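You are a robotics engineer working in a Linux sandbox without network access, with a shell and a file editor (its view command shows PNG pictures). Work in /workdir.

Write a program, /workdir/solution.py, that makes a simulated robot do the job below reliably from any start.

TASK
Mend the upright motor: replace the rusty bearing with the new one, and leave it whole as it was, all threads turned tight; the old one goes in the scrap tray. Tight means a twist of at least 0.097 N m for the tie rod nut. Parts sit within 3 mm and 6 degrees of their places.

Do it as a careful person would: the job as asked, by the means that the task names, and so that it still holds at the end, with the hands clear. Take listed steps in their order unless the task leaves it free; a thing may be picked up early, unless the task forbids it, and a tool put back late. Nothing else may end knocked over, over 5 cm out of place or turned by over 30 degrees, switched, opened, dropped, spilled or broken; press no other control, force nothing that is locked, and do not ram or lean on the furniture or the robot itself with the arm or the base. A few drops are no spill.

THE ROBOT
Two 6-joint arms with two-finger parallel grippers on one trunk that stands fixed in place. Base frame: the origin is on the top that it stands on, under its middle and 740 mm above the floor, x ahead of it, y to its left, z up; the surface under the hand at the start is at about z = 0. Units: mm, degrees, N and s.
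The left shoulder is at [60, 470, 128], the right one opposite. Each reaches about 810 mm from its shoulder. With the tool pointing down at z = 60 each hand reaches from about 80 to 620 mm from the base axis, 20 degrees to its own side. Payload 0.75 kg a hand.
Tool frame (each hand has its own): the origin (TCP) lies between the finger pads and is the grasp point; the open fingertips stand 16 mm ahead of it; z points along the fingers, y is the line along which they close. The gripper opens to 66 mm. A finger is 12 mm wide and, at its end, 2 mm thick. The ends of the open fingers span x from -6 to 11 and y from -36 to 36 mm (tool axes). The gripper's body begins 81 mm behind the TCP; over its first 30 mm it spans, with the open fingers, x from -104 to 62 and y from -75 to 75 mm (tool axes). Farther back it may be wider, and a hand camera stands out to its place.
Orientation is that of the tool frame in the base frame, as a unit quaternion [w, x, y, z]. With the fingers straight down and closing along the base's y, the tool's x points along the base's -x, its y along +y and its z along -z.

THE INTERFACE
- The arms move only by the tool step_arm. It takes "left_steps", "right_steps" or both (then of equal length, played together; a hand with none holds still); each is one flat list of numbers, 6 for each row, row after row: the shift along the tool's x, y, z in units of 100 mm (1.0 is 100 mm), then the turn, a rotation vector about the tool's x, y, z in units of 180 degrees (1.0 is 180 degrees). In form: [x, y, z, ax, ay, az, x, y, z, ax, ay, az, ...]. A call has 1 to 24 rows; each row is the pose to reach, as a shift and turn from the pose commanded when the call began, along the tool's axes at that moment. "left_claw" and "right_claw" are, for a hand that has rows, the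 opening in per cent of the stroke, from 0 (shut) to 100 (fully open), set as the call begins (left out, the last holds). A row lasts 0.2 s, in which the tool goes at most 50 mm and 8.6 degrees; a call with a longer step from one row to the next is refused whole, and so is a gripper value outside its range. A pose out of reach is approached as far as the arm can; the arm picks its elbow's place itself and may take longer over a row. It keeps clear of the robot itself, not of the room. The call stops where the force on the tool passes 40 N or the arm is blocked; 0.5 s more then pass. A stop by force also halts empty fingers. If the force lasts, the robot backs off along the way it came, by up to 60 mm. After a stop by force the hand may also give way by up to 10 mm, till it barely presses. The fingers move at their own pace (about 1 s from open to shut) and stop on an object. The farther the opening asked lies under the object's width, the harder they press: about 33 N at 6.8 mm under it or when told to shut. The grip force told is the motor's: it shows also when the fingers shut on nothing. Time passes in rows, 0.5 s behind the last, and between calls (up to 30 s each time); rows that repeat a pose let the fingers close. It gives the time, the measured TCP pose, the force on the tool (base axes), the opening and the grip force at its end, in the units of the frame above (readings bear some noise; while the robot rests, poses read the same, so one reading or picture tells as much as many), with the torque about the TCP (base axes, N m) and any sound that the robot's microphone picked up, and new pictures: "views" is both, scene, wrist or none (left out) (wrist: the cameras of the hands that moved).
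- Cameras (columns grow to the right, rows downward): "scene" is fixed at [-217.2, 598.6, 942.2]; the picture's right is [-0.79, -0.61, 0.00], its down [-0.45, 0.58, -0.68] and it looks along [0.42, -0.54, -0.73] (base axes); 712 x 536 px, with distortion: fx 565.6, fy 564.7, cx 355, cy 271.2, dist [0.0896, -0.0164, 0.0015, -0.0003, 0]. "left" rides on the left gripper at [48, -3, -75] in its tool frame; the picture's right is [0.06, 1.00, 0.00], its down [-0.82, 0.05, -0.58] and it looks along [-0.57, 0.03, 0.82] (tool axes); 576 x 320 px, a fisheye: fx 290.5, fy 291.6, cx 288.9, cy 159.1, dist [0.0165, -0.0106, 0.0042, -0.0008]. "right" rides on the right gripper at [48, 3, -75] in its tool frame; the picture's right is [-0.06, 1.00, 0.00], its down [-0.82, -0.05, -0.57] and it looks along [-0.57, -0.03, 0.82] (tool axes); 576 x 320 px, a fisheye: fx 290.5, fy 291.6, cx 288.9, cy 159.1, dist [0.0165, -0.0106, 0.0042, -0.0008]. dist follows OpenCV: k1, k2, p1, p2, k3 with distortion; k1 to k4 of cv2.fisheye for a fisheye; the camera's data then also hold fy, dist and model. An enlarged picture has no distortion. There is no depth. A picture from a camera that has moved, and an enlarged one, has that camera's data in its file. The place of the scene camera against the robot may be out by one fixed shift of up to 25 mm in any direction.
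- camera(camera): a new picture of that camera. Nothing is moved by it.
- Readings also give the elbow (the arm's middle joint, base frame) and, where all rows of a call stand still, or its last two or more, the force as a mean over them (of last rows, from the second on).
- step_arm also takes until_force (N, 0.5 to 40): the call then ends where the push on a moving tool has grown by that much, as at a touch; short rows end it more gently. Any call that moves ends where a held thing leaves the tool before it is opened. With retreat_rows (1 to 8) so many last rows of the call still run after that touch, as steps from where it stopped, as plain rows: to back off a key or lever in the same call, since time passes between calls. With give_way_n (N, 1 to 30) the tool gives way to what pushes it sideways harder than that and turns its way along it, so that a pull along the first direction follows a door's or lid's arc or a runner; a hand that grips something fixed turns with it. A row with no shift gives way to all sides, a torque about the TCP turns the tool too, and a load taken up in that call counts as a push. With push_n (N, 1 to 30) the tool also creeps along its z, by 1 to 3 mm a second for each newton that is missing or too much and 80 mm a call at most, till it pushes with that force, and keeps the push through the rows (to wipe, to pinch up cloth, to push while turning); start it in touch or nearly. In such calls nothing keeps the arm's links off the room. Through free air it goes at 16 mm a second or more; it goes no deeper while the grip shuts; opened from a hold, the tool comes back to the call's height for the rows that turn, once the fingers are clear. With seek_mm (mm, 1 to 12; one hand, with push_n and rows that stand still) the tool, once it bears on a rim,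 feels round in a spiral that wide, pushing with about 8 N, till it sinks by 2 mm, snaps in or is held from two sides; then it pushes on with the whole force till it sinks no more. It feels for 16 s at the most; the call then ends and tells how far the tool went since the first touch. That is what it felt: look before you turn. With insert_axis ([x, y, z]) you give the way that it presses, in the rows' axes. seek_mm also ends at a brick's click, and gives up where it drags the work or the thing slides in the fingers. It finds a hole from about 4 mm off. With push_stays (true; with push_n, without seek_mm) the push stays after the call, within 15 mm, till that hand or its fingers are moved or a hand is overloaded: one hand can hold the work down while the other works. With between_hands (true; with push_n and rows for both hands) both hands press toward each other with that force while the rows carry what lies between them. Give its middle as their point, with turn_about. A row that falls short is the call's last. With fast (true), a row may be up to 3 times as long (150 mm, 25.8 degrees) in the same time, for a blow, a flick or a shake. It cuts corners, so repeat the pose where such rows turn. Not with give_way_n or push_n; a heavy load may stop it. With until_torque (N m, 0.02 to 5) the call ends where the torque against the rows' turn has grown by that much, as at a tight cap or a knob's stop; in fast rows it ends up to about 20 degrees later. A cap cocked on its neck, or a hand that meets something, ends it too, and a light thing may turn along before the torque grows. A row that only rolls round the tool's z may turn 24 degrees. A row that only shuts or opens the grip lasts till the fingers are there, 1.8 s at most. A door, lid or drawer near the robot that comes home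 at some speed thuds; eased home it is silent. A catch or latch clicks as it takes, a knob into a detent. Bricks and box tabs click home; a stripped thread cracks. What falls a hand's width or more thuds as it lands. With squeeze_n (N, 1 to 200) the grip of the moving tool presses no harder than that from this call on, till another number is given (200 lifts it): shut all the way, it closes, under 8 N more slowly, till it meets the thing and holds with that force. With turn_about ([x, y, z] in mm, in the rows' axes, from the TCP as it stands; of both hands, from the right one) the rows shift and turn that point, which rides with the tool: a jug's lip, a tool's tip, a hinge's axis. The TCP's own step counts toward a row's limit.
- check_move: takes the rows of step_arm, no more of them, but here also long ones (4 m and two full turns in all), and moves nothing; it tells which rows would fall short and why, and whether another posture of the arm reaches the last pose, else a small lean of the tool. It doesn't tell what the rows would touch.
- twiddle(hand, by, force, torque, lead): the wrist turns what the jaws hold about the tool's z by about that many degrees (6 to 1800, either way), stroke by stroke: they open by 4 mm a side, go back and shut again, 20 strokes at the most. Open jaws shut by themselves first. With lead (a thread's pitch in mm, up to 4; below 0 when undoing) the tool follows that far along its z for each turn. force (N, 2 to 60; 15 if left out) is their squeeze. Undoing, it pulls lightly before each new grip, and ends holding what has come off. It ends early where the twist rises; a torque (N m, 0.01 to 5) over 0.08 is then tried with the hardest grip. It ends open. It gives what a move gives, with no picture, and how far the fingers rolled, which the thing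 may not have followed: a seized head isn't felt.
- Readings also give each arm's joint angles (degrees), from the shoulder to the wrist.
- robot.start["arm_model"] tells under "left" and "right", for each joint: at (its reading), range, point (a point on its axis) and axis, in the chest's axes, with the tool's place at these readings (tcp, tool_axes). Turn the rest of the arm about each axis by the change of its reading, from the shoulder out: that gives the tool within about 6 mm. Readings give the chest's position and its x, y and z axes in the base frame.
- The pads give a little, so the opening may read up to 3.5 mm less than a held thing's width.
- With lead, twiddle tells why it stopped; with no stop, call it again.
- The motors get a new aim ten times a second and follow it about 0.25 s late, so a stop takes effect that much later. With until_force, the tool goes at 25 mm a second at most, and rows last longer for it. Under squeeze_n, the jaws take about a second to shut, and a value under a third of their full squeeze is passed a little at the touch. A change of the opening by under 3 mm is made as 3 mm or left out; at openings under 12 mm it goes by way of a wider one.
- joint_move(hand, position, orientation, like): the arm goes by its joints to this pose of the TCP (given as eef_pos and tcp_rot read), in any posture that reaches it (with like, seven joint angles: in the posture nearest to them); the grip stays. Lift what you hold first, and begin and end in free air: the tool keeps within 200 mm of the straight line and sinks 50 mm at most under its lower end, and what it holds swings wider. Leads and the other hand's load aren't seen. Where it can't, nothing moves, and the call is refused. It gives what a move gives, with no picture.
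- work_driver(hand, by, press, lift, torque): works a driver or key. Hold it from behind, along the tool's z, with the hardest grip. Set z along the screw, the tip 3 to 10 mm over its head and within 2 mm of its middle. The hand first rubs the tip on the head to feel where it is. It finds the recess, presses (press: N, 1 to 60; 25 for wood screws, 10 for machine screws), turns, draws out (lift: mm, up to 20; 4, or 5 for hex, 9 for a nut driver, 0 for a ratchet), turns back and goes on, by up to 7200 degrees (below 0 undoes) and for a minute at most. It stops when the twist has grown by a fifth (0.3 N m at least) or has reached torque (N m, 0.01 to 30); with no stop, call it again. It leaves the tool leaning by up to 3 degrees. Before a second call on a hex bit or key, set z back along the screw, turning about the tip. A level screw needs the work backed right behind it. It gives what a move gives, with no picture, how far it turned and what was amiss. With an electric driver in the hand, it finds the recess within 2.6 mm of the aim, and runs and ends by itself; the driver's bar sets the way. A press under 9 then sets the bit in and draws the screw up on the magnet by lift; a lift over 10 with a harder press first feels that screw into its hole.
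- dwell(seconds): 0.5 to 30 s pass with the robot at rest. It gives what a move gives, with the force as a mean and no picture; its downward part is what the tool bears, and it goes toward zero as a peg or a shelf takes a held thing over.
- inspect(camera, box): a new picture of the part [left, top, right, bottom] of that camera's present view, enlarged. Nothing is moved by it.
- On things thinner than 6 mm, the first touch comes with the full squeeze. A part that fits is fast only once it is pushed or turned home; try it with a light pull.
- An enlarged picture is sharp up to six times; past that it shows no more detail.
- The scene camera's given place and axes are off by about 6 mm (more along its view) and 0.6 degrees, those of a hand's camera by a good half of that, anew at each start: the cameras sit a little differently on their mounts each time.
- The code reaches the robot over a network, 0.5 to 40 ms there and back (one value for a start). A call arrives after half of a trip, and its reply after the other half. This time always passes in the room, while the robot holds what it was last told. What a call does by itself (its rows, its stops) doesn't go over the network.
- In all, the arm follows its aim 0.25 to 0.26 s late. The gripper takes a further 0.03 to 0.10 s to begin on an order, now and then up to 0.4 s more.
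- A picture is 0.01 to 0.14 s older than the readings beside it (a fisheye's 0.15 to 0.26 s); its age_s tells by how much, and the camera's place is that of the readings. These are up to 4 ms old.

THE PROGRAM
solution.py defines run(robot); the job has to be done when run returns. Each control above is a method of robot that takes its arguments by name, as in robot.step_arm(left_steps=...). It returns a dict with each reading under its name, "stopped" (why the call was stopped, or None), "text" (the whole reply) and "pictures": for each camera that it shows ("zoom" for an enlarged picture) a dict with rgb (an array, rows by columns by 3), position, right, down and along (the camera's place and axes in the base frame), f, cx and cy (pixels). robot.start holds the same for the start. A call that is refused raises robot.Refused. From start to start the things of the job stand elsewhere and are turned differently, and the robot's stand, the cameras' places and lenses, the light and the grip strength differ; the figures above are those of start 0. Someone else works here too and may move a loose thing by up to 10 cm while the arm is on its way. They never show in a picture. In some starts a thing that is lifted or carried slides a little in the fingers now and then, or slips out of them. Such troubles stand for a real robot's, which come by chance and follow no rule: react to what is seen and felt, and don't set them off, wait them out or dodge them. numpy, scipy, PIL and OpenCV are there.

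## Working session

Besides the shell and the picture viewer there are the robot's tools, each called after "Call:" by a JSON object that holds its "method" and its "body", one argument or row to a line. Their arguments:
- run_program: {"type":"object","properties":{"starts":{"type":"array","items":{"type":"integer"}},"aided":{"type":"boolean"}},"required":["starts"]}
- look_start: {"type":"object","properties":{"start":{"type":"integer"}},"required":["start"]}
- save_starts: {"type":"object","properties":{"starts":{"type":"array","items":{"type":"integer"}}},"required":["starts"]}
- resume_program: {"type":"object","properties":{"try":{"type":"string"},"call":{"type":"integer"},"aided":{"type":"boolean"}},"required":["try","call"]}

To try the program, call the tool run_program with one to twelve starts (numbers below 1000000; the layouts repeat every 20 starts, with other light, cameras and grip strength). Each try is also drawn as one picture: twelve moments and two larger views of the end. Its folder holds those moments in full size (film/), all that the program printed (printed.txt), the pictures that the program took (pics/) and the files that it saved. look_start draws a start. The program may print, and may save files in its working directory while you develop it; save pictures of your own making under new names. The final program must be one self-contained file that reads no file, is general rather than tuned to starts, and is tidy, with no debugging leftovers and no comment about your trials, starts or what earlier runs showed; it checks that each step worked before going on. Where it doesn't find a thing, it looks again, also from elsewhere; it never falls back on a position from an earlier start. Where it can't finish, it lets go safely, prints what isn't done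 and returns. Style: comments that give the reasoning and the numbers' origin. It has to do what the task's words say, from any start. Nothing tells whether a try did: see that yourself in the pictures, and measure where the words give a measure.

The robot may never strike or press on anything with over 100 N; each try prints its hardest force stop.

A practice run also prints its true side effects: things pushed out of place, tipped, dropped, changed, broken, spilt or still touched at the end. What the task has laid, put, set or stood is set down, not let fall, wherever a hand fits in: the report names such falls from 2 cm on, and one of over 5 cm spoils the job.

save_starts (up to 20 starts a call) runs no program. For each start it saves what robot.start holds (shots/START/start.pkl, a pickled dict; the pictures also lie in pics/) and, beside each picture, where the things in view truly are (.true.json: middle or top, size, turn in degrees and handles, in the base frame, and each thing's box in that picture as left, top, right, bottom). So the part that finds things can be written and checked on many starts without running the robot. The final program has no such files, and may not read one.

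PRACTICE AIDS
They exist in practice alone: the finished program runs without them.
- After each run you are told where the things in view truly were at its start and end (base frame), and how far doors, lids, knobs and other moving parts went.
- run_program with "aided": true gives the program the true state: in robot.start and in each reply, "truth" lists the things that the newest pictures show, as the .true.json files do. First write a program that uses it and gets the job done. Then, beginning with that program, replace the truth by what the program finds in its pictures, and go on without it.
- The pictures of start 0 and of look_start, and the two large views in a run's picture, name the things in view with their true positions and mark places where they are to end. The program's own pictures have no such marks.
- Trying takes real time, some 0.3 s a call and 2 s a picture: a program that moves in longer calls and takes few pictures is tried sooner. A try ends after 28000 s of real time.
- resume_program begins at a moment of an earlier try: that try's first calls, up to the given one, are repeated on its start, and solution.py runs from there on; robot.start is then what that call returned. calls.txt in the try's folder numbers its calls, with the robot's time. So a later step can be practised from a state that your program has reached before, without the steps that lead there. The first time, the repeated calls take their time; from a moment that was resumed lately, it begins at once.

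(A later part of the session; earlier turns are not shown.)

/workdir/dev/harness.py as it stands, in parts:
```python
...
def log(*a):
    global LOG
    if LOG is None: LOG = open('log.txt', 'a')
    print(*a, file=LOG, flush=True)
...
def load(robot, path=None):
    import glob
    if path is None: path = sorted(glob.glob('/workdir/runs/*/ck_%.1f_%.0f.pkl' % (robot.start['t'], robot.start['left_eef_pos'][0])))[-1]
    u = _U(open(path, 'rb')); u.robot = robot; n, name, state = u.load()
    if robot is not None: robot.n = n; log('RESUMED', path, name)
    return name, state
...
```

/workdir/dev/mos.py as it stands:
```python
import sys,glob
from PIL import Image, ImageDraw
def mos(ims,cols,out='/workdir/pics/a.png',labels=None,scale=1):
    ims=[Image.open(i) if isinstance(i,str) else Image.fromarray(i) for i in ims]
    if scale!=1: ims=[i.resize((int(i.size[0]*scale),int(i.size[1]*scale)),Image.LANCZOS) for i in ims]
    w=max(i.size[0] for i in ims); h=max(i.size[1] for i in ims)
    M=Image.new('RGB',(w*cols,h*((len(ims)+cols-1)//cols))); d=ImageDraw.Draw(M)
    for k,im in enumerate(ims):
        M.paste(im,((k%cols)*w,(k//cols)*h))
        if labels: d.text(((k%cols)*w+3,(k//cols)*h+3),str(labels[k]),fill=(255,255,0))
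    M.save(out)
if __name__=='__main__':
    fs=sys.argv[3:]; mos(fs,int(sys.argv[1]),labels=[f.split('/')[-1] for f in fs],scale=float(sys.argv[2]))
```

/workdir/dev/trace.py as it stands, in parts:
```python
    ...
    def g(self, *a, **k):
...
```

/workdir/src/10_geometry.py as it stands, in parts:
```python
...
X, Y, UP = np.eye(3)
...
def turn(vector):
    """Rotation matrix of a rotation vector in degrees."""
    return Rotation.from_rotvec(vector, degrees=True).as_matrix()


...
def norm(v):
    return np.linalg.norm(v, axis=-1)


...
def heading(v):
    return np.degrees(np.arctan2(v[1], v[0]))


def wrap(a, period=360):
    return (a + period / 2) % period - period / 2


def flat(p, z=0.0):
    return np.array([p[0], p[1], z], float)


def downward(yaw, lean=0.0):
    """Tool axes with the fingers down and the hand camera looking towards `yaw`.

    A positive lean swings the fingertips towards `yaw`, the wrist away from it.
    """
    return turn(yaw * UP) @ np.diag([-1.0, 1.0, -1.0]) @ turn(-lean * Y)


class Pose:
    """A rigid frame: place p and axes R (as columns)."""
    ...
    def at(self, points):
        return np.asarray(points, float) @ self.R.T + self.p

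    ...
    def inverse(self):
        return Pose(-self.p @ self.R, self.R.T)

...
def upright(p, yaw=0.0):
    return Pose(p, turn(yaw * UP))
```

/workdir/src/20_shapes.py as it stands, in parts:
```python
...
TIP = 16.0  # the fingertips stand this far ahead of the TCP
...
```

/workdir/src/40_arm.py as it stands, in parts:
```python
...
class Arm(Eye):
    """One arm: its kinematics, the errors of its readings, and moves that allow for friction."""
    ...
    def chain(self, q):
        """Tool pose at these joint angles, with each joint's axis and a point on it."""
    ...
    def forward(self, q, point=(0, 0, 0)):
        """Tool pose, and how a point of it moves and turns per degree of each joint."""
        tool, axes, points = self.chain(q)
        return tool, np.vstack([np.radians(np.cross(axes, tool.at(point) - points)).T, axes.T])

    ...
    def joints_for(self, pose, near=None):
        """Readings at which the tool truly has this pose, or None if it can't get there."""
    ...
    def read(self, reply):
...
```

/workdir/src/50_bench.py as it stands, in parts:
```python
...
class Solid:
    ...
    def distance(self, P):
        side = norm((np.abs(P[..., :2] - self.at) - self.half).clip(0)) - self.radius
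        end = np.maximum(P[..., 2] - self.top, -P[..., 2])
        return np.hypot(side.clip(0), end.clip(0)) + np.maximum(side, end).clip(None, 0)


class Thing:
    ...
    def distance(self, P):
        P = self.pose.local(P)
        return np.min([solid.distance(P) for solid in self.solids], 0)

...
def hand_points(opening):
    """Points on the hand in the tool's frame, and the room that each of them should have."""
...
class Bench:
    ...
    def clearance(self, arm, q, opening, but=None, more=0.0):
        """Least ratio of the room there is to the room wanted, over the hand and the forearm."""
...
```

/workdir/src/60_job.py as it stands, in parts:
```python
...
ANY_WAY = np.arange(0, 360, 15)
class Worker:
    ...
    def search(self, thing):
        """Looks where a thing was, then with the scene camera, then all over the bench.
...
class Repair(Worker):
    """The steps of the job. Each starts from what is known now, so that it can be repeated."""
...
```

```bash
cd /workdir; for k in 0 3 4 5 6 7 8 9 10 11 12 14; do echo "== $k"; grep -E "==== STEP|> spot\((left|right), .*, \[|TROUBLE|left the tool" runs/031_start$k/log.txt | awk '/==== STEP/{s=$3; next} {print "  [" s "]", $0}' | cut -c1-150 | grep -v "\[0\]" | head -12; python3 - $k <<'EOF'
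import re,sys
step=None; last=None
for l in open(f'/workdir/runs/031_start{sys.argv[1]}/log.txt'):
    if l.startswith('==== STEP'): step=l[5:45].strip(); last=None
    if '> lift' in l: last=None
    m=re.search(r'check_hold.* ([0-9.]+) held \[([^\]]*)\].* d\[([^\]]*)\]',l)
    if m:
        h=[float(x) for x in m.group(2).split()]; d=[float(x) for x in m.group(3).split()]
        if last is not None and max(abs(a-b) for a,b in zip(h,last))>0.8 or last is None and max(map(abs,d[:3]))>1.7: print('   slide',step,last,h,d,m.group(1))
        last=h
EOF
done
```

```text
== 0
  [5] TROUBLE something is under the second nut
  [7] TROUBLE no hand gets at [ 208. -156.    4.]
  [7] TROUBLE the rusty bearing is nowhere to be seen
  [7] TROUBLE the rusty bearing is nowhere to be seen
== 3
  [6]    CALL 288 step_arm {} -> stopped in row 5 (left hand): the held thing left the tool; the commanded pose is now the measured one
  [6]  ! travel: the left arm was stopped: stopped in row 5 (left hand): the held thing left the tool; the commanded pose is now the measured one
  [6] ! carry: the left arm was stopped: stopped in row 5 (left hand): the held thing left the tool; the commanded pose is now the measured one
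  [6] TROUBLE the left arm was stopped: stopped in row 5 (left hand): the held thing left the tool; the commanded pose is now the measured one
  [6] TROUBLE the end shield is nowhere to be seen
  [6] TROUBLE the end shield is nowhere to be seen
== 4
  [5] TROUBLE no hand gets at [ 190. -120.    0.]
== 5
  [6]    CALL 266 step_arm {} -> stopped in row 14 (left hand): the held thing left the tool; the commanded pose is now the measured one
  [6]   shift([ 0.  0. 40.]) -> stopped in row 14 (left hand): the held thing left the tool; q[69.7  8.3 86.9 -2.3 86.4 66.2] lag[-0.   -0.88 -0.46 -0
  [6]  ! lift: the end shield did not come away: stopped in row 14 (left hand): the held thing left the tool; the commanded pose is now the measured o
  [6] ! take: the end shield did not come away: stopped in row 14 (left hand): the held thing left the tool; the commanded pose is now the measured on
  [6] TROUBLE the end shield did not come away: stopped in row 14 (left hand): the held thing left the tool; the commanded pose is now the measured on
  [8]   > spot(left, new bearing, [296.8 -48.8   0.6])  #335
  [8] TROUBLE the new bearing is not seated
   slide STEP 5 take the second nut off #156 wall [-0.39, 0.13, 19.29] [-0.33, 0.11, 20.52] [-0.2, 0.0, -1.9, 0.2, 0.8, 0.5] 0.67
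== 6
  [7]  > spot(right, scrap tray, [ 238.4 -172.6    0. ])  #349
  [11] TROUBLE the hand has met something on its way to the second nut
  [11] TROUBLE the hand has met something on its way to the second nut
  [11] TROUBLE the hand has met something on its way to the second nut
== 7
  [8]   > spot(right, new bearing, [132.  -49.3   0. ])  #306
   slide STEP 8 put the new bearing on #302 wall [1.32, -0.22, 18.82] [1.46, 0.05, 17.82] [0.1, -0.0, 1.0, 0.4, -1.8, 0.0] 0.54
== 8
  [4] TROUBLE something is under the first nut
  [5] TROUBLE something is under the second nut
  [7] TROUBLE no hand gets at [ 226. -143.    4.]
  [7] TROUBLE the rusty bearing is nowhere to be seen
  [7] TROUBLE the rusty bearing is nowhere to be seen
   slide STEP 6 take the end shield off #286 wall [2.61, -0.19, 33.11] [2.6, -0.15, 37.6] [-0.2, 0.3, -6.0, 0.1, -0.1, -3.1] 0.55
== 9
  [8] TROUBLE the new bearing is not seated
  [9]    CALL 451 step_arm {} -> stopped in row 5 (right hand): the held thing left the tool; the commanded pose is now the measured one
  [9]   ! travel: the right arm was stopped: stopped in row 5 (right hand): the held thing left the tool; the commanded pose is now the measured one
  [9]  ! carry: the right arm was stopped: stopped in row 5 (right hand): the held thing left the tool; the commanded pose is now the measured one
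  [9] ! insert: the right arm was stopped: stopped in row 5 (right hand): the held thing left the tool; the commanded pose is now the measured one
  [9] TROUBLE the right arm was stopped: stopped in row 5 (right hand): the held thing left the tool; the commanded pose is now the measured one
  [9] TROUBLE no hand gets at [  48. -272.    0.]
  [9] TROUBLE no hand gets at [  48. -272.    0.]
   slide STEP 8 put the new bearing on #339 wall [9.98, 0.04, 18.1] [11.09, 0.27, 15.95] [-0.4, -1.4, 0.6, -10.0, 0.9, -0.0] 0.40
== 10
  [8]   > spot(left, new bearing, [221.  -46.7   0. ])  #317
   slide STEP 5 take the second nut off #153 wall [-0.56, 0.12, 19.78] [-0.55, 0.13, 21.02] [-0.5, 0.4, -2.0, 0.6, 0.3, -0.1] 0.60
   slide STEP 8 put the new bearing on #311 wall [3.86, 0.15, 20.72] [3.96, -0.14, 22.39] [-0.2, -0.2, -1.7, -0.1, 0.2, 0.0] 0.53
   slide STEP 9 put the end shield on #363 wall 1 [-2.1, 0.02, 31.84] [-4.17, -0.36, 38.33] [0.3, 0.2, -6.4, -0.3, 0.5, -3.2] 0.49
   slide STEP 11 screw the second nut tight #600 [-0.23, 0.11, 18.67] [-0.16, 0.12, 20.11] [-0.0, 0.0, -1.4, 0.6, 0.2, 0.0] 0.63
== 11
== 12
  [5] TROUBLE something is under the second nut
  [8] TROUBLE the new bearing is not seated
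  [8] TROUBLE the new bearing is not seated
  [8] TROUBLE the new bearing is not seated
== 14
  [8]   > spot(right, new bearing, [ 90.3 -43.    0.1])  #327
  [8] TROUBLE no hand gets at [90. 51.  1.]
  [8] TROUBLE no hand gets at [90. 51.  1.]
  [8] TROUBLE no hand gets at [90. 51.  1.]
   slide STEP 6 take the end shield off #261 wall None [-1.95, -0.18, 32.31] [0.5, 1.9, -7.9, -0.1, 0.3, -0.4] 0.56
```

```bash
cd /workdir; sed -n '/==== STEP 8/,$p' runs/031_start12/log.txt | grep -vE "settle|travel" | cut -c1-220 | head -60; for k in 5 9; do echo "=== $k"; sed -n '/==== STEP 8/,/==== STEP 9/p' runs/031_start$k/log.txt | grep -E "check\(|CALL|TROUBLE|TRUE new|lower|shift" | cut -c1-220; done
```

```text
==== STEP 8 put the new bearing on #332 wall 960 18:21:50
> take(new bearing, [<[200.7  47.6 135. ] y-0.3 t0.0>..24])  #332
 > find(new bearing)  #332
  match(., [  87.3 -123.9    0. ], [3..5], None) -> fit(0.49/101 <[  85.7 -123.5    0.2] y-0.0 t1.3> d[-1.7  0.5  0.2 -0.7 -1.1  0. ]) new bearing v072 (0c 0.2s)
 check(right, new bearing) -> True <[  85.7 -123.5    0.2] y-0.0 t0.0> (2c 0.2s)
 > lift(right, new bearing)  #338
  shift([ 0.  0. 25.]) -> None q[ 75.    9.2 119.4  20.1  55.5  75.2] lag[-0.02 -1.29 -1.    0.28  0.36 -0.03] F[ 0. -1. -5.] w33.7 tip[  83.6 -130.7   18.8] foot<[  82.7 -130.2   15.8] y0.3 t1.6> (1c 0.0s)
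  check_hold(right) -> None v073 0.46 held [ 0.38 -0.57 19.89] [  4.9 -15.2 -14.2] d[-0.6 -0.3 -0.3 -2.5  1.1 -0. ] q[ 75.    9.2 119.3  20.1  55.5  75.2] lag[-0.03 -1.26 -0.97  0.27  0.35 -0.03] F[0] w33.7 tip[  83.6 -1
< take -> right  (9c 0.6s)
> insert(right)  #341
 > carry(right, [<[200.7  47.6 135. ] y-0.3 t0.0>..24], 27.00)  #341
 < carry -> <[200.7  47.6 135. ] y-0.3 t0.0>  (1c 0.1s)
 fix(right) -> fit(0.61/354 <[200.3  47.5  -0.4] y-0.3 t0.1> d[ 0.3 -0.1 -0.3 -0.   0.1  0. ]) v074 trim[ 0.11 -0.02  0.35  0.08 -0.19 -0.03] (2c 0.3s)
 check_hold(right) -> None v075 0.58 held [ 0.56 -0.04 19.1 ] [  2.8 -16.  -14.5] d[ 0.1  0.3  0.8  2.  -1.   0. ] q[67.9 39.1 40.6 16.7 99.8 82.7] lag[-0.22 -0.15 -1.96  0.31  0.57  0.51] F[0] w33.7 tip[201.9  46.1 168.
 lower(<[206.3  45.9 162.2] y165.1 t16.2>, [ 0.6 -0.  19.1]) -> None q[ 67.7  42.   40.3  17.4 100.1  82.8] lag[-0.12 -1.06 -0.87  0.1   0.24  0.35] F[-5. -9. -5.] w33.7 tip[202.2  47.4 143.1] foot<[200.9  47.8 140.3] y-
 check_hold(right) -> None v076 0.59 held [ 0.53 -0.05 19.08] [  2.9 -16.2 -14.6] d[ 0.  -0.   0.5 -0.1 -0.3  0. ] q[ 67.7  42.   40.2  17.3 100.2  82.9] lag[-0.14 -1.06 -0.75  0.15  0.15  0.28] F[0] w33.7 tip[202.2  47.
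 lower(<[206.3  45.9 153.2] y165.1 t16.4>, [ 0.5 -0.1 19.1]) -> None q[67.6 39.9 44.8 17.5 96.4 81.5] lag[-0.04  0.08  0.15 -0.25  0.11  0.12] F[ 4.  9. 14.] w33.7 tip[202.1  47.7 139.5] foot<[200.7  48.1 136.7] y-0.4 t1
 > release(right)  #362
 fix(right) -> fit(0.63/598 <[201.5  47.3  -0.4] y-0.4 t0.3> d[-0.5  0.5 -0.4 -0.1 -0.3 -0.1]) v077 trim[ 0.15 -0.17  0.51  0.19  0.04  0.04] (2c 0.4s)
 match(., [200.7  47.6 137.1], [0.30..5], None) -> fit(0.57/119 <[201.1  47.7 137.1] y0.0 t0.4> d[ 0.4  0.1  0.1 -0.1 -0.4 -0. ]) new bearing v078 (0c 0.2s)
check(right, new bearing) -> True <[201.1  47.7 137.1] y-0.5 t0.0> (3c 0.6s)
> press(new bearing)  #368
 fix(right) -> fit(0.69/544 <[202.5  48.8  -0.2] y-0.4 t0.6> d[-0.2 -0.9 -0.6  0.4 -0.4 -0. ]) v079 trim[-0.43  0.34  0.35 -0.37  0.17  0.05] (2c 0.4s)
   CALL 374 step_arm {'until_force': 30} -> stopped in row 22 (right hand): the force on the tool changed by as much as was asked; the commanded pose now lies on the row's line, as far along as the tool got
 shift([ -0.  -0. -60.]) -> stopped in row 22 (right hand): the force on the tool change q[ 73.7  31.8  55.8   2.4  84.6 -32.9] lag[-0.01 -1.5  -0.51  0.19 -0.23 -0.34] F[-0. -3.  0.] w19.8 tip[200.2  50.7 149.5] (1c 0.0
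< press -> right  (7c 0.6s)
 fix(right) -> fit(0.69/549 <[201.   47.8   0.1] y-0.3 t0.1> d[-0.1 -0.4 -0.   0.1 -0.1 -0. ]) v080 trim[-0.43  0.53  0.23 -0.46  0.2   0.07] (2c 0.4s)
 match(., [200.7  47.6 137.1], [0.30..5], None) -> fit(0.57/131 <[200.3  47.7 137.2] y0.0 t0.2> d[-0.4  0.1  0.  -0.2  0.  -0. ]) new bearing v081 (0c 0.2s)
check(right, new bearing) -> True <[200.3  47.7 137.2] y-0.5 t0.0> (3c 0.6s)
TROUBLE the new bearing is not seated
   TRUE ribbed end shield [147.0, 262.0, 14.0] [156.0, 112.0, 28.0] yaw -150.0 tilt 0
   TRUE new bearing [200.0, 50.0, 142.0] [35.0, 35.0, 11.0] yaw -112.0 tilt 0
   TRUE tie rod nut [205.0, 385.0, 6.0] [15.0, 13.0, 11.0] yaw 15.0 tilt 0
   TRUE tie rod nut [190.0, 459.0, 7.0] [15.0, 13.0, 11.0] yaw 49.0 tilt 90
   TRUE rusty bearing [250.0, -124.0, 10.0] [35.0, 35.0, 11.0] yaw 120.0 tilt 0
   TRUE scrap tray None [128.0, 88.0] yaw 62.0 tilt None
   TRUE scrap tray [248.0, -126.0, 16.0] [140.0, 100.0, 32.0] yaw 62.0 tilt 0
   TRUE leaflet [501.0, 328.0, 133.0] [420.0, 193.0, 265.0] yaw -85.0 tilt 0
> recover()  #379
! recover: the right arm can't reach [203.  45. 238.]
> take(new bearing, [<[200.7  47.6 135. ] y-0.3 t0.0>..24])  #380
 > find(new bearing)  #380
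  fix(right) -> fit(0.68/535 <[200.2  48.1   0.1] y-0.3 t0.1> d[ 0.  -0.   0.   0.1  0.1  0. ]) v082 trim[-0.26  0.37  0.08 -0.52  0.09  0.03] (2c 0.4s)
  match(., [200.7  47.6 137.2], [0.30..5], None) -> fit(0.59/136 <[200.3  47.7 136.7] y-0.0 t0.6> d[-0.4  0.2 -0.4 -0.6 -0.3 -0. ]) new bearing v083 (0c 0.2s)
 check(right, new bearing) -> True <[200.3  47.7 136.7] y-0.5 t0.0> (3c 0.6s)
 fix(right) -> fit(0.63/445 <[200.5  47.3   0.2] y-0.2 t0.3> d[-0.2  0.8  0.5 -0.3 -0.   0.1]) v084 trim[-0.03 -0.06 -0.1  -0.21  0.11 -0.03] (2c 0.4s)
 > lift(right, new bearing)  #391
  shift([ 0.   0.  26.3]) -> None q[ 73.6  39.1  39.4   3.2  99.5 -48.8] lag[ 0.04 -0.6  -0.93  0.06  0.09  0.14] F[ -5. -14.  -5.] w33.7 tip[198.6  50.1 166.1] foot<[200.4  47.  162.1] y-0.3 t0.4> (1c 0.0s)
  check_hold(right) -> None v085 0.57 held [ 3.62  0.06 19.76] [  4.1   2.8 120.5] d[-0.   0.4  0.  -0.   0.1 -0. ] q[ 73.6  39.1  39.3   3.2  99.5 -48.8] lag[ 0.05 -0.65 -0.81  0.06  0.06  0.14] F[0] w33.7 tip[198.8  50
< take -> right  (14c 1.5s)
> insert(right)  #394
 > carry(right, [<[200.7  47.6 135. ] y-0.3 t0.0>..24], 27.00)  #394
 < carry -> <[200.7  47.6 135. ] y-0.3 t0.0>  (1c 0.0s)
 fix(right) -> fit(0.65/217 <[200.7  47.2   0.2] y-0.3 t0.3> d[ 0.   1.   0.5 -0.3 -0.   0. ]) v086 trim[-0.2  -0.19 -0.09 -0.11  0.06 -0.01] (2c 0.4s)
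 check_hold(right) -> None v087 0.55 held [ 3.6   0.03 19.85] [  4.2   2.7 120.5] d[ 0.   0.  -0.1  0.  -0.1 -0. ] q[ 73.5  38.6  41.    3.4  98.  -48.9] lag[-0.31 -2.27 -0.02  0.15 -0.11 -0.36] F[0] w33.7 tip[198.8  50.
 lower(<[199.5  49.5 164.1] y-59.7 t4.1>, [ 3.6  0.  19.8]) -> None q[ 73.6  37.8  45.6   3.1  94.3 -49.1] lag[-0.03 -2.2   0.04  0.1  -0.26 -0.29] F[ 4. 16.  2.] w33.7 tip[198.8  50.3 146.2] foot<[200.5  47.5 142.1] y-0
 check_hold(right) -> None v088 0.58 held [ 3.63  0.09 19.71] [  4.1   2.7 120.5] d[-0.1  0.2 -0.6  0.1  0.1 -0. ] q[ 73.6  37.7  45.8   3.1  94.1 -49.1] lag[-0.05 -2.16 -0.18  0.11 -0.02 -0.3 ] F[0] w33.7 tip[198.7  50.
 lower(<[199.5  49.5 154.9] y-59.7 t4.0>, [ 3.6  0.1 19.7]) -> None q[ 73.7  34.5  52.5   2.9  87.9 -49.2] lag[-0.13  0.19  0.   -0.22 -0.04 -0.34] F[ 1.  6. 14.] w33.7 tip[198.6  50.6 140.7] foot<[200.3  47.9 136.6] y-0
 > release(right)  #416
 fix(right) -> fit(0.66/543 <[201.   48.2  -0.4] y-0.4 t0.4> d[-0.2 -1.2 -0.8  0.4 -0.1 -0.1]) v089 trim[-0.2   0.52  0.34 -0.44  0.14  0.06] (2c 0.4s)
=== 5
 check(left, new bearing) -> True <[ 316.6 -131.6    1.1] y0.0 t0.0> (4c 0.4s)
 check(right, new bearing) -> True <[ 313.  -132.2    0. ] y0.0 t0.0> (2c 0.2s)
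  shift([ 0.  0. 25.]) -> None q[  59.6   16.1  109.5  -16.4   49.9 -104.1] lag[-0.2  -1.47 -0.79 -0.43 -0.32 -0.13] F[-0.  1. -5.] w33.6 tip[ 308.2 -140.1   15.2] foot<[ 310.3 -139.    13.2] y-0.2 t1.9> (1c 0.0s)
 lower(<[204.3  93.4 162.4] y105.4 t15.0>, [ 1.5 -0.5 19.4]) -> None q[ 73.   36.5  48.9   7.9  79.4 151.5] lag[-0.23 -1.69  0.16 -0.16 -0.46  0.28] F[ 3. 11.  3.] w33.6 tip[203.5  97.6 147.3] foot<[202.5  99.8 144.4] y1
 lower(<[204.3  93.4 153.4] y105.5 t15.0>, [ 1.5 -0.6 19.4]) -> None q[ 73.1  33.7  55.9   7.8  72.6 151.1] lag[-0.28  0.66  0.81 -0.59 -0.42  0.21] F[ 1.  2. 14.] w33.6 tip[204.   97.5 138.8] foot<[203.   99.9 136. ] y1
check(right, new bearing) -> True <[202.4  99.6 136.1] y105.3 t0.0> (3c 0.5s)
   CALL 400 step_arm {'until_force': 30} -> stopped in row 16 (left hand): the force on the tool changed by as much as was asked; the commanded pose now lies on the row's line, as far along as the tool got
 shift([ -0.  -0. -60.]) -> stopped in row 16 (left hand): the force on the tool changed q[70.1  7.4 93.3 -2.8 76.5 36.5] lag[ 0.15 -0.76 -0.53  0.02 -0.1   0.15] F[-1.  3. -1.] w19.5 tip[206.5  95.1 148.9] (1c 0.0s)
check(left, new bearing) -> True <[203.4 100.  137.1] y105.3 t0.0> (3c 0.6s)
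TROUBLE the new bearing is not seated
   TRUE new bearing [200.0, 100.0, 142.0] [35.0, 35.0, 11.0] yaw 118.0 tilt 0
 check(left, new bearing) -> True <[203.5  99.7 136.9] y105.3 t0.0> (3c 0.6s)
  shift([ 0.   0.  26.1]) -> None q[70.   9.3 88.8 -2.6 82.8  6. ] lag[ 0.15 -1.15 -1.24 -0.08  0.25  0.02] F[ 0.  2. -4.] w33.8 tip[205.   96.2 158.9] foot<[203.6  99.9 156.2] y105.3 t0.9> (1c 0.0s)
 lower(<[204.7  96.9 162.8] y120.5 t0.4>, [ 3.3  0.  18.8]) -> None q[70.4  9.  91.6 -3.3 79.4  6.9] lag[ 0.31 -0.27 -0.18  0.14  0.03  0.32] F[ 1. -1.  3.] w33.8 tip[205.   96.8 146. ] foot<[203.4  99.7 143.2] y105.5 t0
 lower(<[204.7  96.9 153.8] y120.5 t0.6>, [ 3.3 -0.  18.8]) -> None q[70.4  9.  93.  -3.2 77.6  7.2] lag[ 0.34  0.32  0.45  0.24 -0.68  0.12] F[ 2.  1. 15.] w33.8 tip[205.2  96.8 139.3] foot<[203.5  99.6 136.5] y105.9 t0
check(left, new bearing) -> True <[203.5  99.7 136.5] y105.9 t0.0> (3c 0.6s)
   CALL 447 step_arm {'until_force': 30} -> heard: snap / stopped in row 12 (left hand): the force on the tool changed by as much as was asked; the commanded pose now lies on the row's line, as far along as the tool got
 shift([ -0.  -0. -60.]) -> stopped in row 12 (left hand): the force on the tool changed q[70.1  8.1 92.7 -2.7 78.2  6.8] lag[-0.01 -0.8  -0.67 -0.07  0.1  -0.06] F[-2.  4. -2.] w19.7 tip[204.9  97.7 147.3] (1c 0.0s)
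check(left, new bearing) -> True <[203.6  99.7 135.9] y105.9 t0.0> (3c 0.6s)
   TRUE new bearing [200.0, 100.0, 141.0] [35.0, 35.0, 11.0] yaw 119.0 tilt 0
=== 9
 check(right, new bearing) -> True <[ -21.9 -107.5    0.7] y-0.0 t0.0> (2c 0.2s)
  shift([ 0.  0. 25.]) -> None q[  73.7    9.   130.6   60.9   51.3 -120.7] lag[-0.13 -1.32 -0.86  0.02  0.22  0.39] F[-0.  0. -5.] w33.6 tip[ -27.9 -109.9   30.6] foot<[ -23.2 -111.8   22. ] y-0.0 t0.6> (1c 0.0s)
 lower(<[177.5  87.7 163.9] y-93.7 t44.5>, [10.   0.  18.1]) -> None q[ 71.7  19.4  87.8  25.9  30.4 -32.4] lag[-0.19  0.35  0.19 -0.39  0.23 -0.31] F[-1. -3. 10.] w33.6 tip[177.9  99.5 151.7] foot<[177.7  94.1 143.1] y-
 lower(<[177.6  86.7 153.3] y-93.6 t54.5>, [11.1  0.3 16. ]) -> None q[ 71.6  19.2  88.3  26.6  29.7 -33.1] lag[-0.17  0.84  0.37 -0.07 -0.34 -0.87] F[-2. -7. 14.] w33.6 tip[177.9  99.5 151.6] foot<[177.2  91.9 143.6] y-
check(right, new bearing) -> False None (3c 0.5s)
TROUBLE the new bearing is not seated
   TRUE new bearing [200.0, 101.0, 149.0] [35.0, 35.0, 11.0] yaw -81.0 tilt 10
  check(left, new bearing) -> True <[178.   93.7 143.7] y-3.8 t0.0> (3c 0.6s)
 check(left, new bearing) -> True <[177.9  93.2 144.1] y-3.8 t0.0> (3c 0.6s)
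  shift([ 0.   0.  18.9]) -> None q[68.1  8.  89.9  2.  83.2 -7.5] lag[ 0.1  -1.31 -0.9   0.11 -0.16 -0.17] F[-0.  3. -3.] w33.8 tip[177.8  89.5 160.3] foot<[177.1  93.5 156.7] y-4.0 t1.1> (1c 0.0s)
 lower(<[178.8  87.  162.9] y101.4 t9.3>, [ 3.3 -0.1 19.7]) -> None q[69.4 15.3 83.2 -0.5 91.9 -5.7] lag[ 0.09 -0.5   0.03  0.   -0.09 -0.23] F[ 0. -2.  2.] w33.8 tip[178.7  89.3 145.2] foot<[177.9  93.  142.1] y-4.0 t0.
 lower(<[178.8  87.  153.9] y101.4 t9.4>, [ 3.3 -0.1 19.7]) -> None q[69.5 15.  84.6 -0.7 90.2 -5.3] lag[ 0.01  0.18  0.41  0.23 -0.29 -0.62] F[ 3. -4. 14.] w33.8 tip[178.8  89.3 139.9] foot<[178.   93.  136.7] y-3.8 t0.
check(left, new bearing) -> True <[178.1  93.2 137. ] y-3.8 t0.0> (3c 0.6s)
   CALL 431 step_arm {'until_force': 30} -> heard: snap / stopped in row 12 (left hand): the force on the tool changed by as much as was asked; the commanded pose now lies on the row's line, as far along as the tool got
 shift([ -0.  -0. -60.]) -> stopped in row 12 (left hand): the force on the tool changed q[68.4  6.8 94.   1.4 78.  -6.5] lag[-0.26 -0.86 -0.51  0.22 -0.02 -0.36] F[-1.  3. -1.] w19.8 tip[178.3  89.9 147.5] (1c 0.0s)
check(left, new bearing) -> True <[178.1  93.  136. ] y-3.8 t0.0> (3c 0.6s)
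   TRUE new bearing [200.0, 100.0, 141.0] [35.0, 35.0, 11.0] yaw -81.0 tilt 0
```

```bash
cd /workdir; cat > dev/stiff.py <<'EOF'
exec(open('/workdir/dev/lib.py').read())
import re,glob
class Fake:
    def __init__(s,k): s.start=pickle.load(open(f'/workdir/shots/{k}/start.pkl','rb'))
r=Fake(0); arms={n:Arm(r,n) for n in('left','right')}
print(arms['left'].limits, arms['left'].axes, arms['left'].points, arms['right'].axes)
for f in sorted(glob.glob('runs/031_start*/log.txt')):
    A=[];B=[]; cur='left'
    for l in open(f):
        m=re.search(r'\((left|right)',l)
        if m and 'travel' in l: cur=m.group(1)
        m=re.search(r'q\[([^\]]*)\] lag\[([^\]]*)\] F\[([^\]]*)\]',l)
        if not m or 'stopped' in l: continue
        q,lag,F=(np.array(g.split(),float) for g in m.groups())
        if len(F)<3 or abs(lag).max()>4: continue
        a=arms[cur]; J=a.forward(q)[1].copy(); J[:3]*=180/np.pi/1000
        M=np.linalg.inv(J.T)[:3]
        out=norm((a.chain(q)[2][4]-a.shoulder)[:2])/1000
        A.append(np.c_[M*lag, M[:,1]*out, M[:,1],M[:,2],M[:,4]]); B.append(F)
    A=np.vstack(A);B=np.concatenate(B); x=np.linalg.lstsq(A,B,rcond=None)[0]
    print(f[9:16],len(B),x,np.std(A@x-B).round(2))
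EOF
python3 dev/stiff.py
```

```text
[[ -63.6   76.3]
 [-101.    67. ]
 [  10.   170. ]
 [-172.   172. ]
 [-102.   123. ]
 [-172.   172. ]] [[ 0.    0.   -1.  ]
 [ 0.86  0.5   0.  ]
 [ 0.86  0.5   0.  ]
 [-0.48  0.82 -0.3 ]
 [ 0.86  0.5  -0.  ]
 [ 0.01 -0.02  1.  ]] [[ 60.  470.   80.1]
 [ 60.  470.  128.1]
 [118.7 369.6 411. ]
 [214.9 205.1 471.8]
 [262.9 122.8 502.3]
 [261.6 124.9 397.6]] [[ 0.    0.    1.  ]
 [-0.87  0.49  0.  ]
 [-0.87  0.49  0.  ]
 [ 0.45  0.8   0.4 ]
 [-0.87  0.49  0.  ]
 [-0.01 -0.02 -1.  ]]
start0/ 291 [-0.44 -1.44 -1.1  -3.2   0.46  0.1  -4.6   0.37 -0.72 -0.02] 2.33
start10 384 [-0.6  -1.46 -0.06 -6.43  1.   -0.05 -4.41 -0.36 -0.96 -0.48] 3.41
start11 369 [-0.39 -1.44 -0.27 -3.36  0.47  0.   -6.71  0.93 -0.56 -0.02] 3.41
start12 249 [-0.6  -1.12 -0.77  3.57  1.47 -0.22 -1.62 -0.46 -0.53  0.13] 3.96
start14 216 [ -0.33  -1.98  -0.18 -10.19   1.67   0.29  -7.42   0.73  -0.34  -0.06] 3.15
start3/ 255 [-0.55 -1.64 -1.05 -5.18  0.36 -0.06 -3.9   0.54 -0.46  0.33] 2.3
start4/ 375 [-0.5  -1.33 -0.99  1.51  0.11 -0.38 -5.12  0.57 -0.64  0.04] 2.99
start5/ 411 [-0.16 -0.83 -0.24  3.29  0.24 -0.25 -2.06 -1.03 -1.12 -0.73] 3.32
start6/ 324 [-0.39 -1.52 -0.59 -3.14  0.13  0.27 -5.55 -0.07 -1.08 -0.5 ] 3.0
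start7/ 375 [-0.55 -1.72 -1.31 -8.25  1.09  0.09 -5.03  0.38 -0.84  0.05] 2.55
start8/ 267 [-0.32 -1.36 -1.42 -4.21  0.58  0.13 -2.86 -0.3  -1.29 -0.49] 2.21
start9/ 273 [-0.24 -1.45  0.17  1.31  0.   -0.24 -6.57  1.42  0.26  0.47] 3.41
```

```bash
cd /workdir; cat > dev/poke.py <<'EOF'
exec(open('/workdir/dev/lib.py').read())
class Fake:
    def __init__(s,k): s.start=pickle.load(open(f'/workdir/shots/{k}/start.pkl','rb'))
job=Repair(Fake(0)); b=job.bench
mot=tuple(map(float,sys.argv[1].split(',')))
b.motor.pose=upright(flat(mot))
pokes=[((lean/35)**2+abs(wrap(roll))/180, Pose((3,0,TIP))@Pose(4*UP,downward(0,lean)@turn(roll*UP)).inverse(),lean,roll) for lean in range(20,71,10) for roll in range(0,360,30)]
for p in sys.argv[2:]:
    p=flat(tuple(map(float,p.split(','))))
    out=[]; t0=time.time()
    for arm in job.arms:
        for c,held,lean,roll in pokes:
            for h in ANY_WAY:
                tool=upright(p,h)@held.inverse(); q=arm.joints_for(tool)
                if q is None or q[0]>arm.limits[0,1]-.7: continue
                r=b.clearance(arm,q,0)
                if r>0.3: out.append((round(r,2),arm.name,lean,roll,int(h),q.round()))
    print(p,len(out),'%.0fs'%(time.time()-t0))
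    for o in sorted(out,key=lambda o:(-min(o[0],1),o[2]))[:8]: print('   ',o)
EOF
python3 dev/poke.py 200,100 82,72 85,51 60,40 70,100 20,80 -10,-90 > /tmp/a.txt & python3 dev/poke.py 200,-100 52,-149 80,-100 70,-50 20,-120; python3 dev/poke.py 150,50 45,-60 30,100; wait; cat /tmp/a.txt
```

```text
[  52. -149.    0.] 3 1s
    (np.float64(0.69), 'right', 40, 270, 120, array([ 74.,  -1., 150.,  90.,  28., 141.]))
    (np.float64(0.5), 'right', 40, 240, 120, array([ 73.,  -0., 150.,  90.,  28., 111.]))
    (np.float64(0.32), 'right', 40, 150, 120, array([ 72.,   0., 150.,  89.,  28.,  21.]))
[  80. -100.    0.] 0 2s
[ 70. -50.   0.] 0 2s
[  20. -120.    0.] 0 1s
[ 45. -60.   0.] 8 1s
    (np.float64(0.69), 'right', 40, 270, 135, array([ 75.,  15., 127.,  68.,  37., 154.]))
    (np.float64(0.52), 'right', 40, 180, 135, array([ 75.,  15., 127.,  68.,  37.,  63.]))
    (np.float64(0.5), 'right', 40, 120, 135, array([ 75.,  15., 126.,  67.,  37.,   4.]))
    (np.float64(0.5), 'right', 40, 240, 135, array([ 75.,  15., 127.,  68.,  37., 124.]))
    (np.float64(0.5), 'right', 40, 240, 150, array([ 73.,  19., 119.,  57.,  48., 120.]))
    (np.float64(0.41), 'right', 40, 270, 150, array([ 73.,  19., 119.,  57.,  48., 151.]))
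    (np.float64(0.38), 'right', 40, 150, 135, array([ 75.,  15., 126.,  68.,  37.,  34.]))
    (np.float64(0.38), 'right', 40, 210, 135, array([ 75.,  15., 127.,  68.,  37.,  93.]))
[ 30. 100.   0.] 0 1s
[82. 72.  0.] 0 2s
[85. 51.  0.] 0 2s
[60. 40.  0.] 0 1s
[ 70. 100.   0.] 0 2s
[20. 80.  0.] 0 1s
[-10. -90.   0.] 0 0s
```

```bash
cd /workdir; cat > dev/poke2.py <<'EOF'
exec(open('/workdir/dev/lib.py').read())
class Fake:
    def __init__(s,k): s.start=pickle.load(open(f'/workdir/shots/{k}/start.pkl','rb'))
job=Repair(Fake(0)); b=job.bench
mot=tuple(map(float,sys.argv[1].split(',')))
b.motor.pose=upright(flat(mot))
p=flat(tuple(map(float,sys.argv[2].split(','))))
pts,wanted=hand_points(0)
for arm in job.arms:
  for lean in range(20,76,5):
    best=(-99,); nik=0; nw=0
    for roll in range(0,360,15):
        held=Pose((3,0,TIP))@Pose(7*UP,downward(0,lean)@turn(roll*UP)).inverse()
        for h in range(0,360,5):
            tool=upright(p,h)@held.inverse(); w=tool.at(arm.WRIST)-arm.shoulder
            if -arm.sense*heading(w)>75.8 or norm(w)>605: continue
            nw+=1
            P=tool.at(pts); room=np.minimum(b.distance(P),P[:,2]); r=room/wanted; k=r.argmin()
            if r[k]>best[0]: best=(r[k].round(2),roll,h,pts[k].round(),room[k].round(1),P[k].round(),arm.joints_for(tool))
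    print(arm.name,lean,nw,best)
EOF
python3 dev/poke2.py 200,100 82,72 > /tmp/a.txt & python3 dev/poke2.py 200,-100 52,-149; wait; cat /tmp/a.txt
```

```text
left 20 0 (-99,)
left 25 0 (-99,)
left 30 0 (-99,)
left 35 0 (-99,)
left 40 0 (-99,)
left 45 0 (-99,)
left 50 82 (np.float64(-1.41), 45, 205, array([  62.,  -11., -100.]), np.float64(-25.4), array([ 176., -129.,   44.]), array([  75.71,   56.04,   53.22,   53.33,   69.7 , -143.62]))
left 55 131 (np.float64(-1.28), 225, 220, array([ -28.,  -30., -115.]), np.float64(-23.1), array([ 162., -113.,   82.]), array([75.63, 48.61, 72.02, 67.06, 53.37, 30.21]))
left 60 160 (np.float64(-1.33), 270, 225, array([ -28.,   45., -115.]), np.float64(-23.9), array([170., -75.,  34.]), array([ 75.52,  47.16,  78.21,  78.38,  49.64, -22.76]))
left 65 177 (np.float64(-1.61), 45, 220, array([  26.,   45., -115.]), np.float64(-28.9), array([ 169., -114.,   76.]), array([  74.16,   50.01,   75.71,   81.28,   56.73, -162.72]))
left 70 192 (np.float64(-1.68), 0, 205, array([  26.,    0., -115.]), np.float64(-30.2), array([171., -94.,  30.]), array([  71.87,   61.95,   54.36,   74.57,   75.36, -113.15]))
left 75 197 (np.float64(-1.74), 30, 205, array([   0.,   15., -115.]), np.float64(-31.4), array([ 169., -107.,   51.]), array([  71.28,   63.7 ,   54.61,   79.48,   77.5 , -146.37]))
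right 20 0 (-99,)
right 25 174 (np.float64(0.09), 330, 155, array([ 62., -11., -60.]), np.float64(1.6), array([ 135., -145.,   57.]), array([  75.72,    4.93,  131.74,   36.29,   44.47, -135.9 ]))
right 30 351 (np.float64(0.44), 300, 135, array([ 62., -11., -60.]), np.float64(7.8), array([ 131., -148.,   63.]), array([  74.98,    0.68,  140.22,   50.84,   33.9 , -161.91]))
right 35 440 (np.float64(0.71), 285, 125, array([ 62., -11., -60.]), np.float64(12.8), array([ 128., -154.,   67.]), None)
right 40 495 (np.float64(0.86), 225, 115, array([-28.,  75., -58.]), np.float64(15.5), array([ 125., -231.,   16.]), array([ 75.67,  -2.18, 151.96,  96.29,  24.18,  95.97]))
right 45 538 (np.float64(0.58), 330, 115, array([-28., -75., -58.]), np.float64(10.4), array([ 100., -134.,  105.]), None)
right 50 558 (np.float64(0.59), 0, 110, array([ 62., -11., -60.]), np.float64(10.7), array([  95., -236.,   11.]), array([  74.08,    0.88,  157.58,  127.17,   34.3 , -157.59]))
right 55 587 (np.float64(0.13), 330, 130, array([ 26.,  75., -58.]), np.float64(2.4), array([  71., -255.,    2.]), None)
right 60 600 (np.float64(-0.32), 330, 140, array([ 26.,  75., -58.]), np.float64(-5.7), array([  89., -250.,   -6.]), None)
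right 65 608 (np.float64(-0.76), 30, 105, array([ 26., -75., -58.]), np.float64(-13.8), array([ 127., -223.,  -14.]), array([  71.86,   15.75,  163.88,  146.75,   64.65, -149.82]))
right 70 618 (np.float64(-1.2), 30, 105, array([ 26., -75., -58.]), np.float64(-21.6), array([ 127., -221.,  -22.]), array([  70.13,   22.98,  164.18,  146.35,   75.88, -154.27]))
right 75 634 (np.float64(-1.63), 330, 150, array([ 26.,  75., -58.]), np.float64(-29.3), array([ 100., -238.,  -29.]), array([ 51.6 ,  30.41, 135.67,  78.24,  77.41, 164.05]))
left 20 7 (np.float64(-2.38), 210, 195, array([-70.,  25., -82.]), np.float64(-42.9), array([187.,  85.,  73.]), array([ 75.79,  19.07, 108.62,  24.82,  54.71,  45.83]))
left 25 321 (np.float64(-0.9), 0, 165, array([  62.,  -11., -100.]), np.float64(-16.2), array([184.,  56.,  87.]), array([  75.69,   26.11,   97.82,   22.98,   70.44, -129.89]))
left 30 432 (np.float64(-0.77), 345, 155, array([  26.,  -45., -115.]), np.float64(-13.8), array([171.,  85., 115.]), array([  75.2 ,   30.79,   91.45,   23.  ,   78.95, -123.58]))
left 35 498 (np.float64(-0.73), 330, 145, array([  26.,  -45., -115.]), np.float64(-13.2), array([171.,  71., 116.]), array([  75.57,   36.06,   84.03,   21.87,   88.06, -115.77]))
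left 40 545 (np.float64(-1.06), 315, 140, array([ 62.,  11., -60.]), np.float64(-19.0), array([170.,  42.,  33.]), array([  75.57,   40.57,   78.06,   22.01,   95.28, -104.2 ]))
left 45 576 (np.float64(-1.01), 45, 250, array([ 62.,  11., -60.]), np.float64(-18.3), array([155., 128.,  37.]), None)
left 50 600 (np.float64(-0.82), 90, 255, array([ 62.,  11., -60.]), np.float64(-14.8), array([152., 106.,  64.]), array([ 75.44,   9.88, 143.3 , 128.95,  29.01, 117.18]))
left 55 614 (np.float64(-0.85), 90, 255, array([ 62.,  11., -60.]), np.float64(-15.2), array([153., 111.,  60.]), array([ 74.06,  12.32, 145.46, 135.9 ,  37.16, 108.66]))
left 60 637 (np.float64(-1.16), 90, 250, array([  0., -75., -58.]), np.float64(-21.0), array([114., 168., -21.]), array([ 69.47,  16.28, 145.22, 129.65,  46.9 , 106.32]))
left 65 648 (np.float64(-1.35), 15, 260, array([ 26.,  75., -58.]), np.float64(-24.4), array([171., 126.,  36.]), array([ 75.11,  18.32, 149.56, 151.94,  54.09, 171.2 ]))
left 70 648 (np.float64(-1.38), 30, 260, array([ 26.,  75., -58.]), np.float64(-24.8), array([168., 121.,  49.]), array([ 74.42,  22.92, 150.38, 153.19,  63.94, 153.15]))
left 75 653 (np.float64(-1.63), 330, 260, array([ 26.,  75., -58.]), np.float64(-29.3), array([150., 148., -29.]), array([  72.92,   27.95,  150.23,  152.66,   73.33, -149.18]))
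right 20 0 (-99,)
right 25 0 (-99,)
right 30 0 (-99,)
right 35 244 (np.float64(-0.73), 330, 145, array([  26.,  -45., -115.]), np.float64(-13.2), array([171.,  71., 116.]), array([  75.63,   36.37,   83.45,   41.29,   54.34, -122.48]))
right 40 327 (np.float64(-0.64), 315, 135, array([ 62., -11., -60.]), np.float64(-11.6), array([170.,  54.,  43.]), array([  75.19,   33.12,   92.14,   51.66,   45.04, -139.61]))
right 45 344 (np.float64(-0.47), 300, 125, array([ 62., -11., -60.]), np.float64(-8.4), array([167.,  49.,  47.]), array([  75.64,   30.34,  100.54,   66.48,   35.77, -161.32]))
right 50 360 (np.float64(-0.39), 240, 120, array([-28.,  75., -58.]), np.float64(-7.1), array([145., -17.,  -7.]), array([ 75.48,  29.68, 106.04,  83.93,  32.67, 124.88]))
right 55 359 (np.float64(-0.73), 300, 120, array([ 26.,  75., -58.]), np.float64(-13.2), array([119., -27., -13.]), None)
right 60 360 (np.float64(-0.59), 330, 115, array([ 26., -75., -58.]), np.float64(-10.7), array([175.,  54.,  59.]), array([  75.16,   30.66,  112.01,  112.12,   36.75, -169.61]))
right 65 367 (np.float64(-0.76), 330, 115, array([ 26.,  75., -58.]), np.float64(-13.8), array([ 72., -33., -14.]), None)
right 70 371 (np.float64(-1.2), 30, 110, array([ 26., -75., -58.]), np.float64(-21.6), array([163.,   6., -22.]), array([  75.33,   33.84,  116.54,  133.2 ,   47.18, -127.49]))
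right 75 360 (np.float64(-1.63), 330, 130, array([ 26.,  75., -58.]), np.float64(-29.3), array([ 97., -28., -29.]), None)
```

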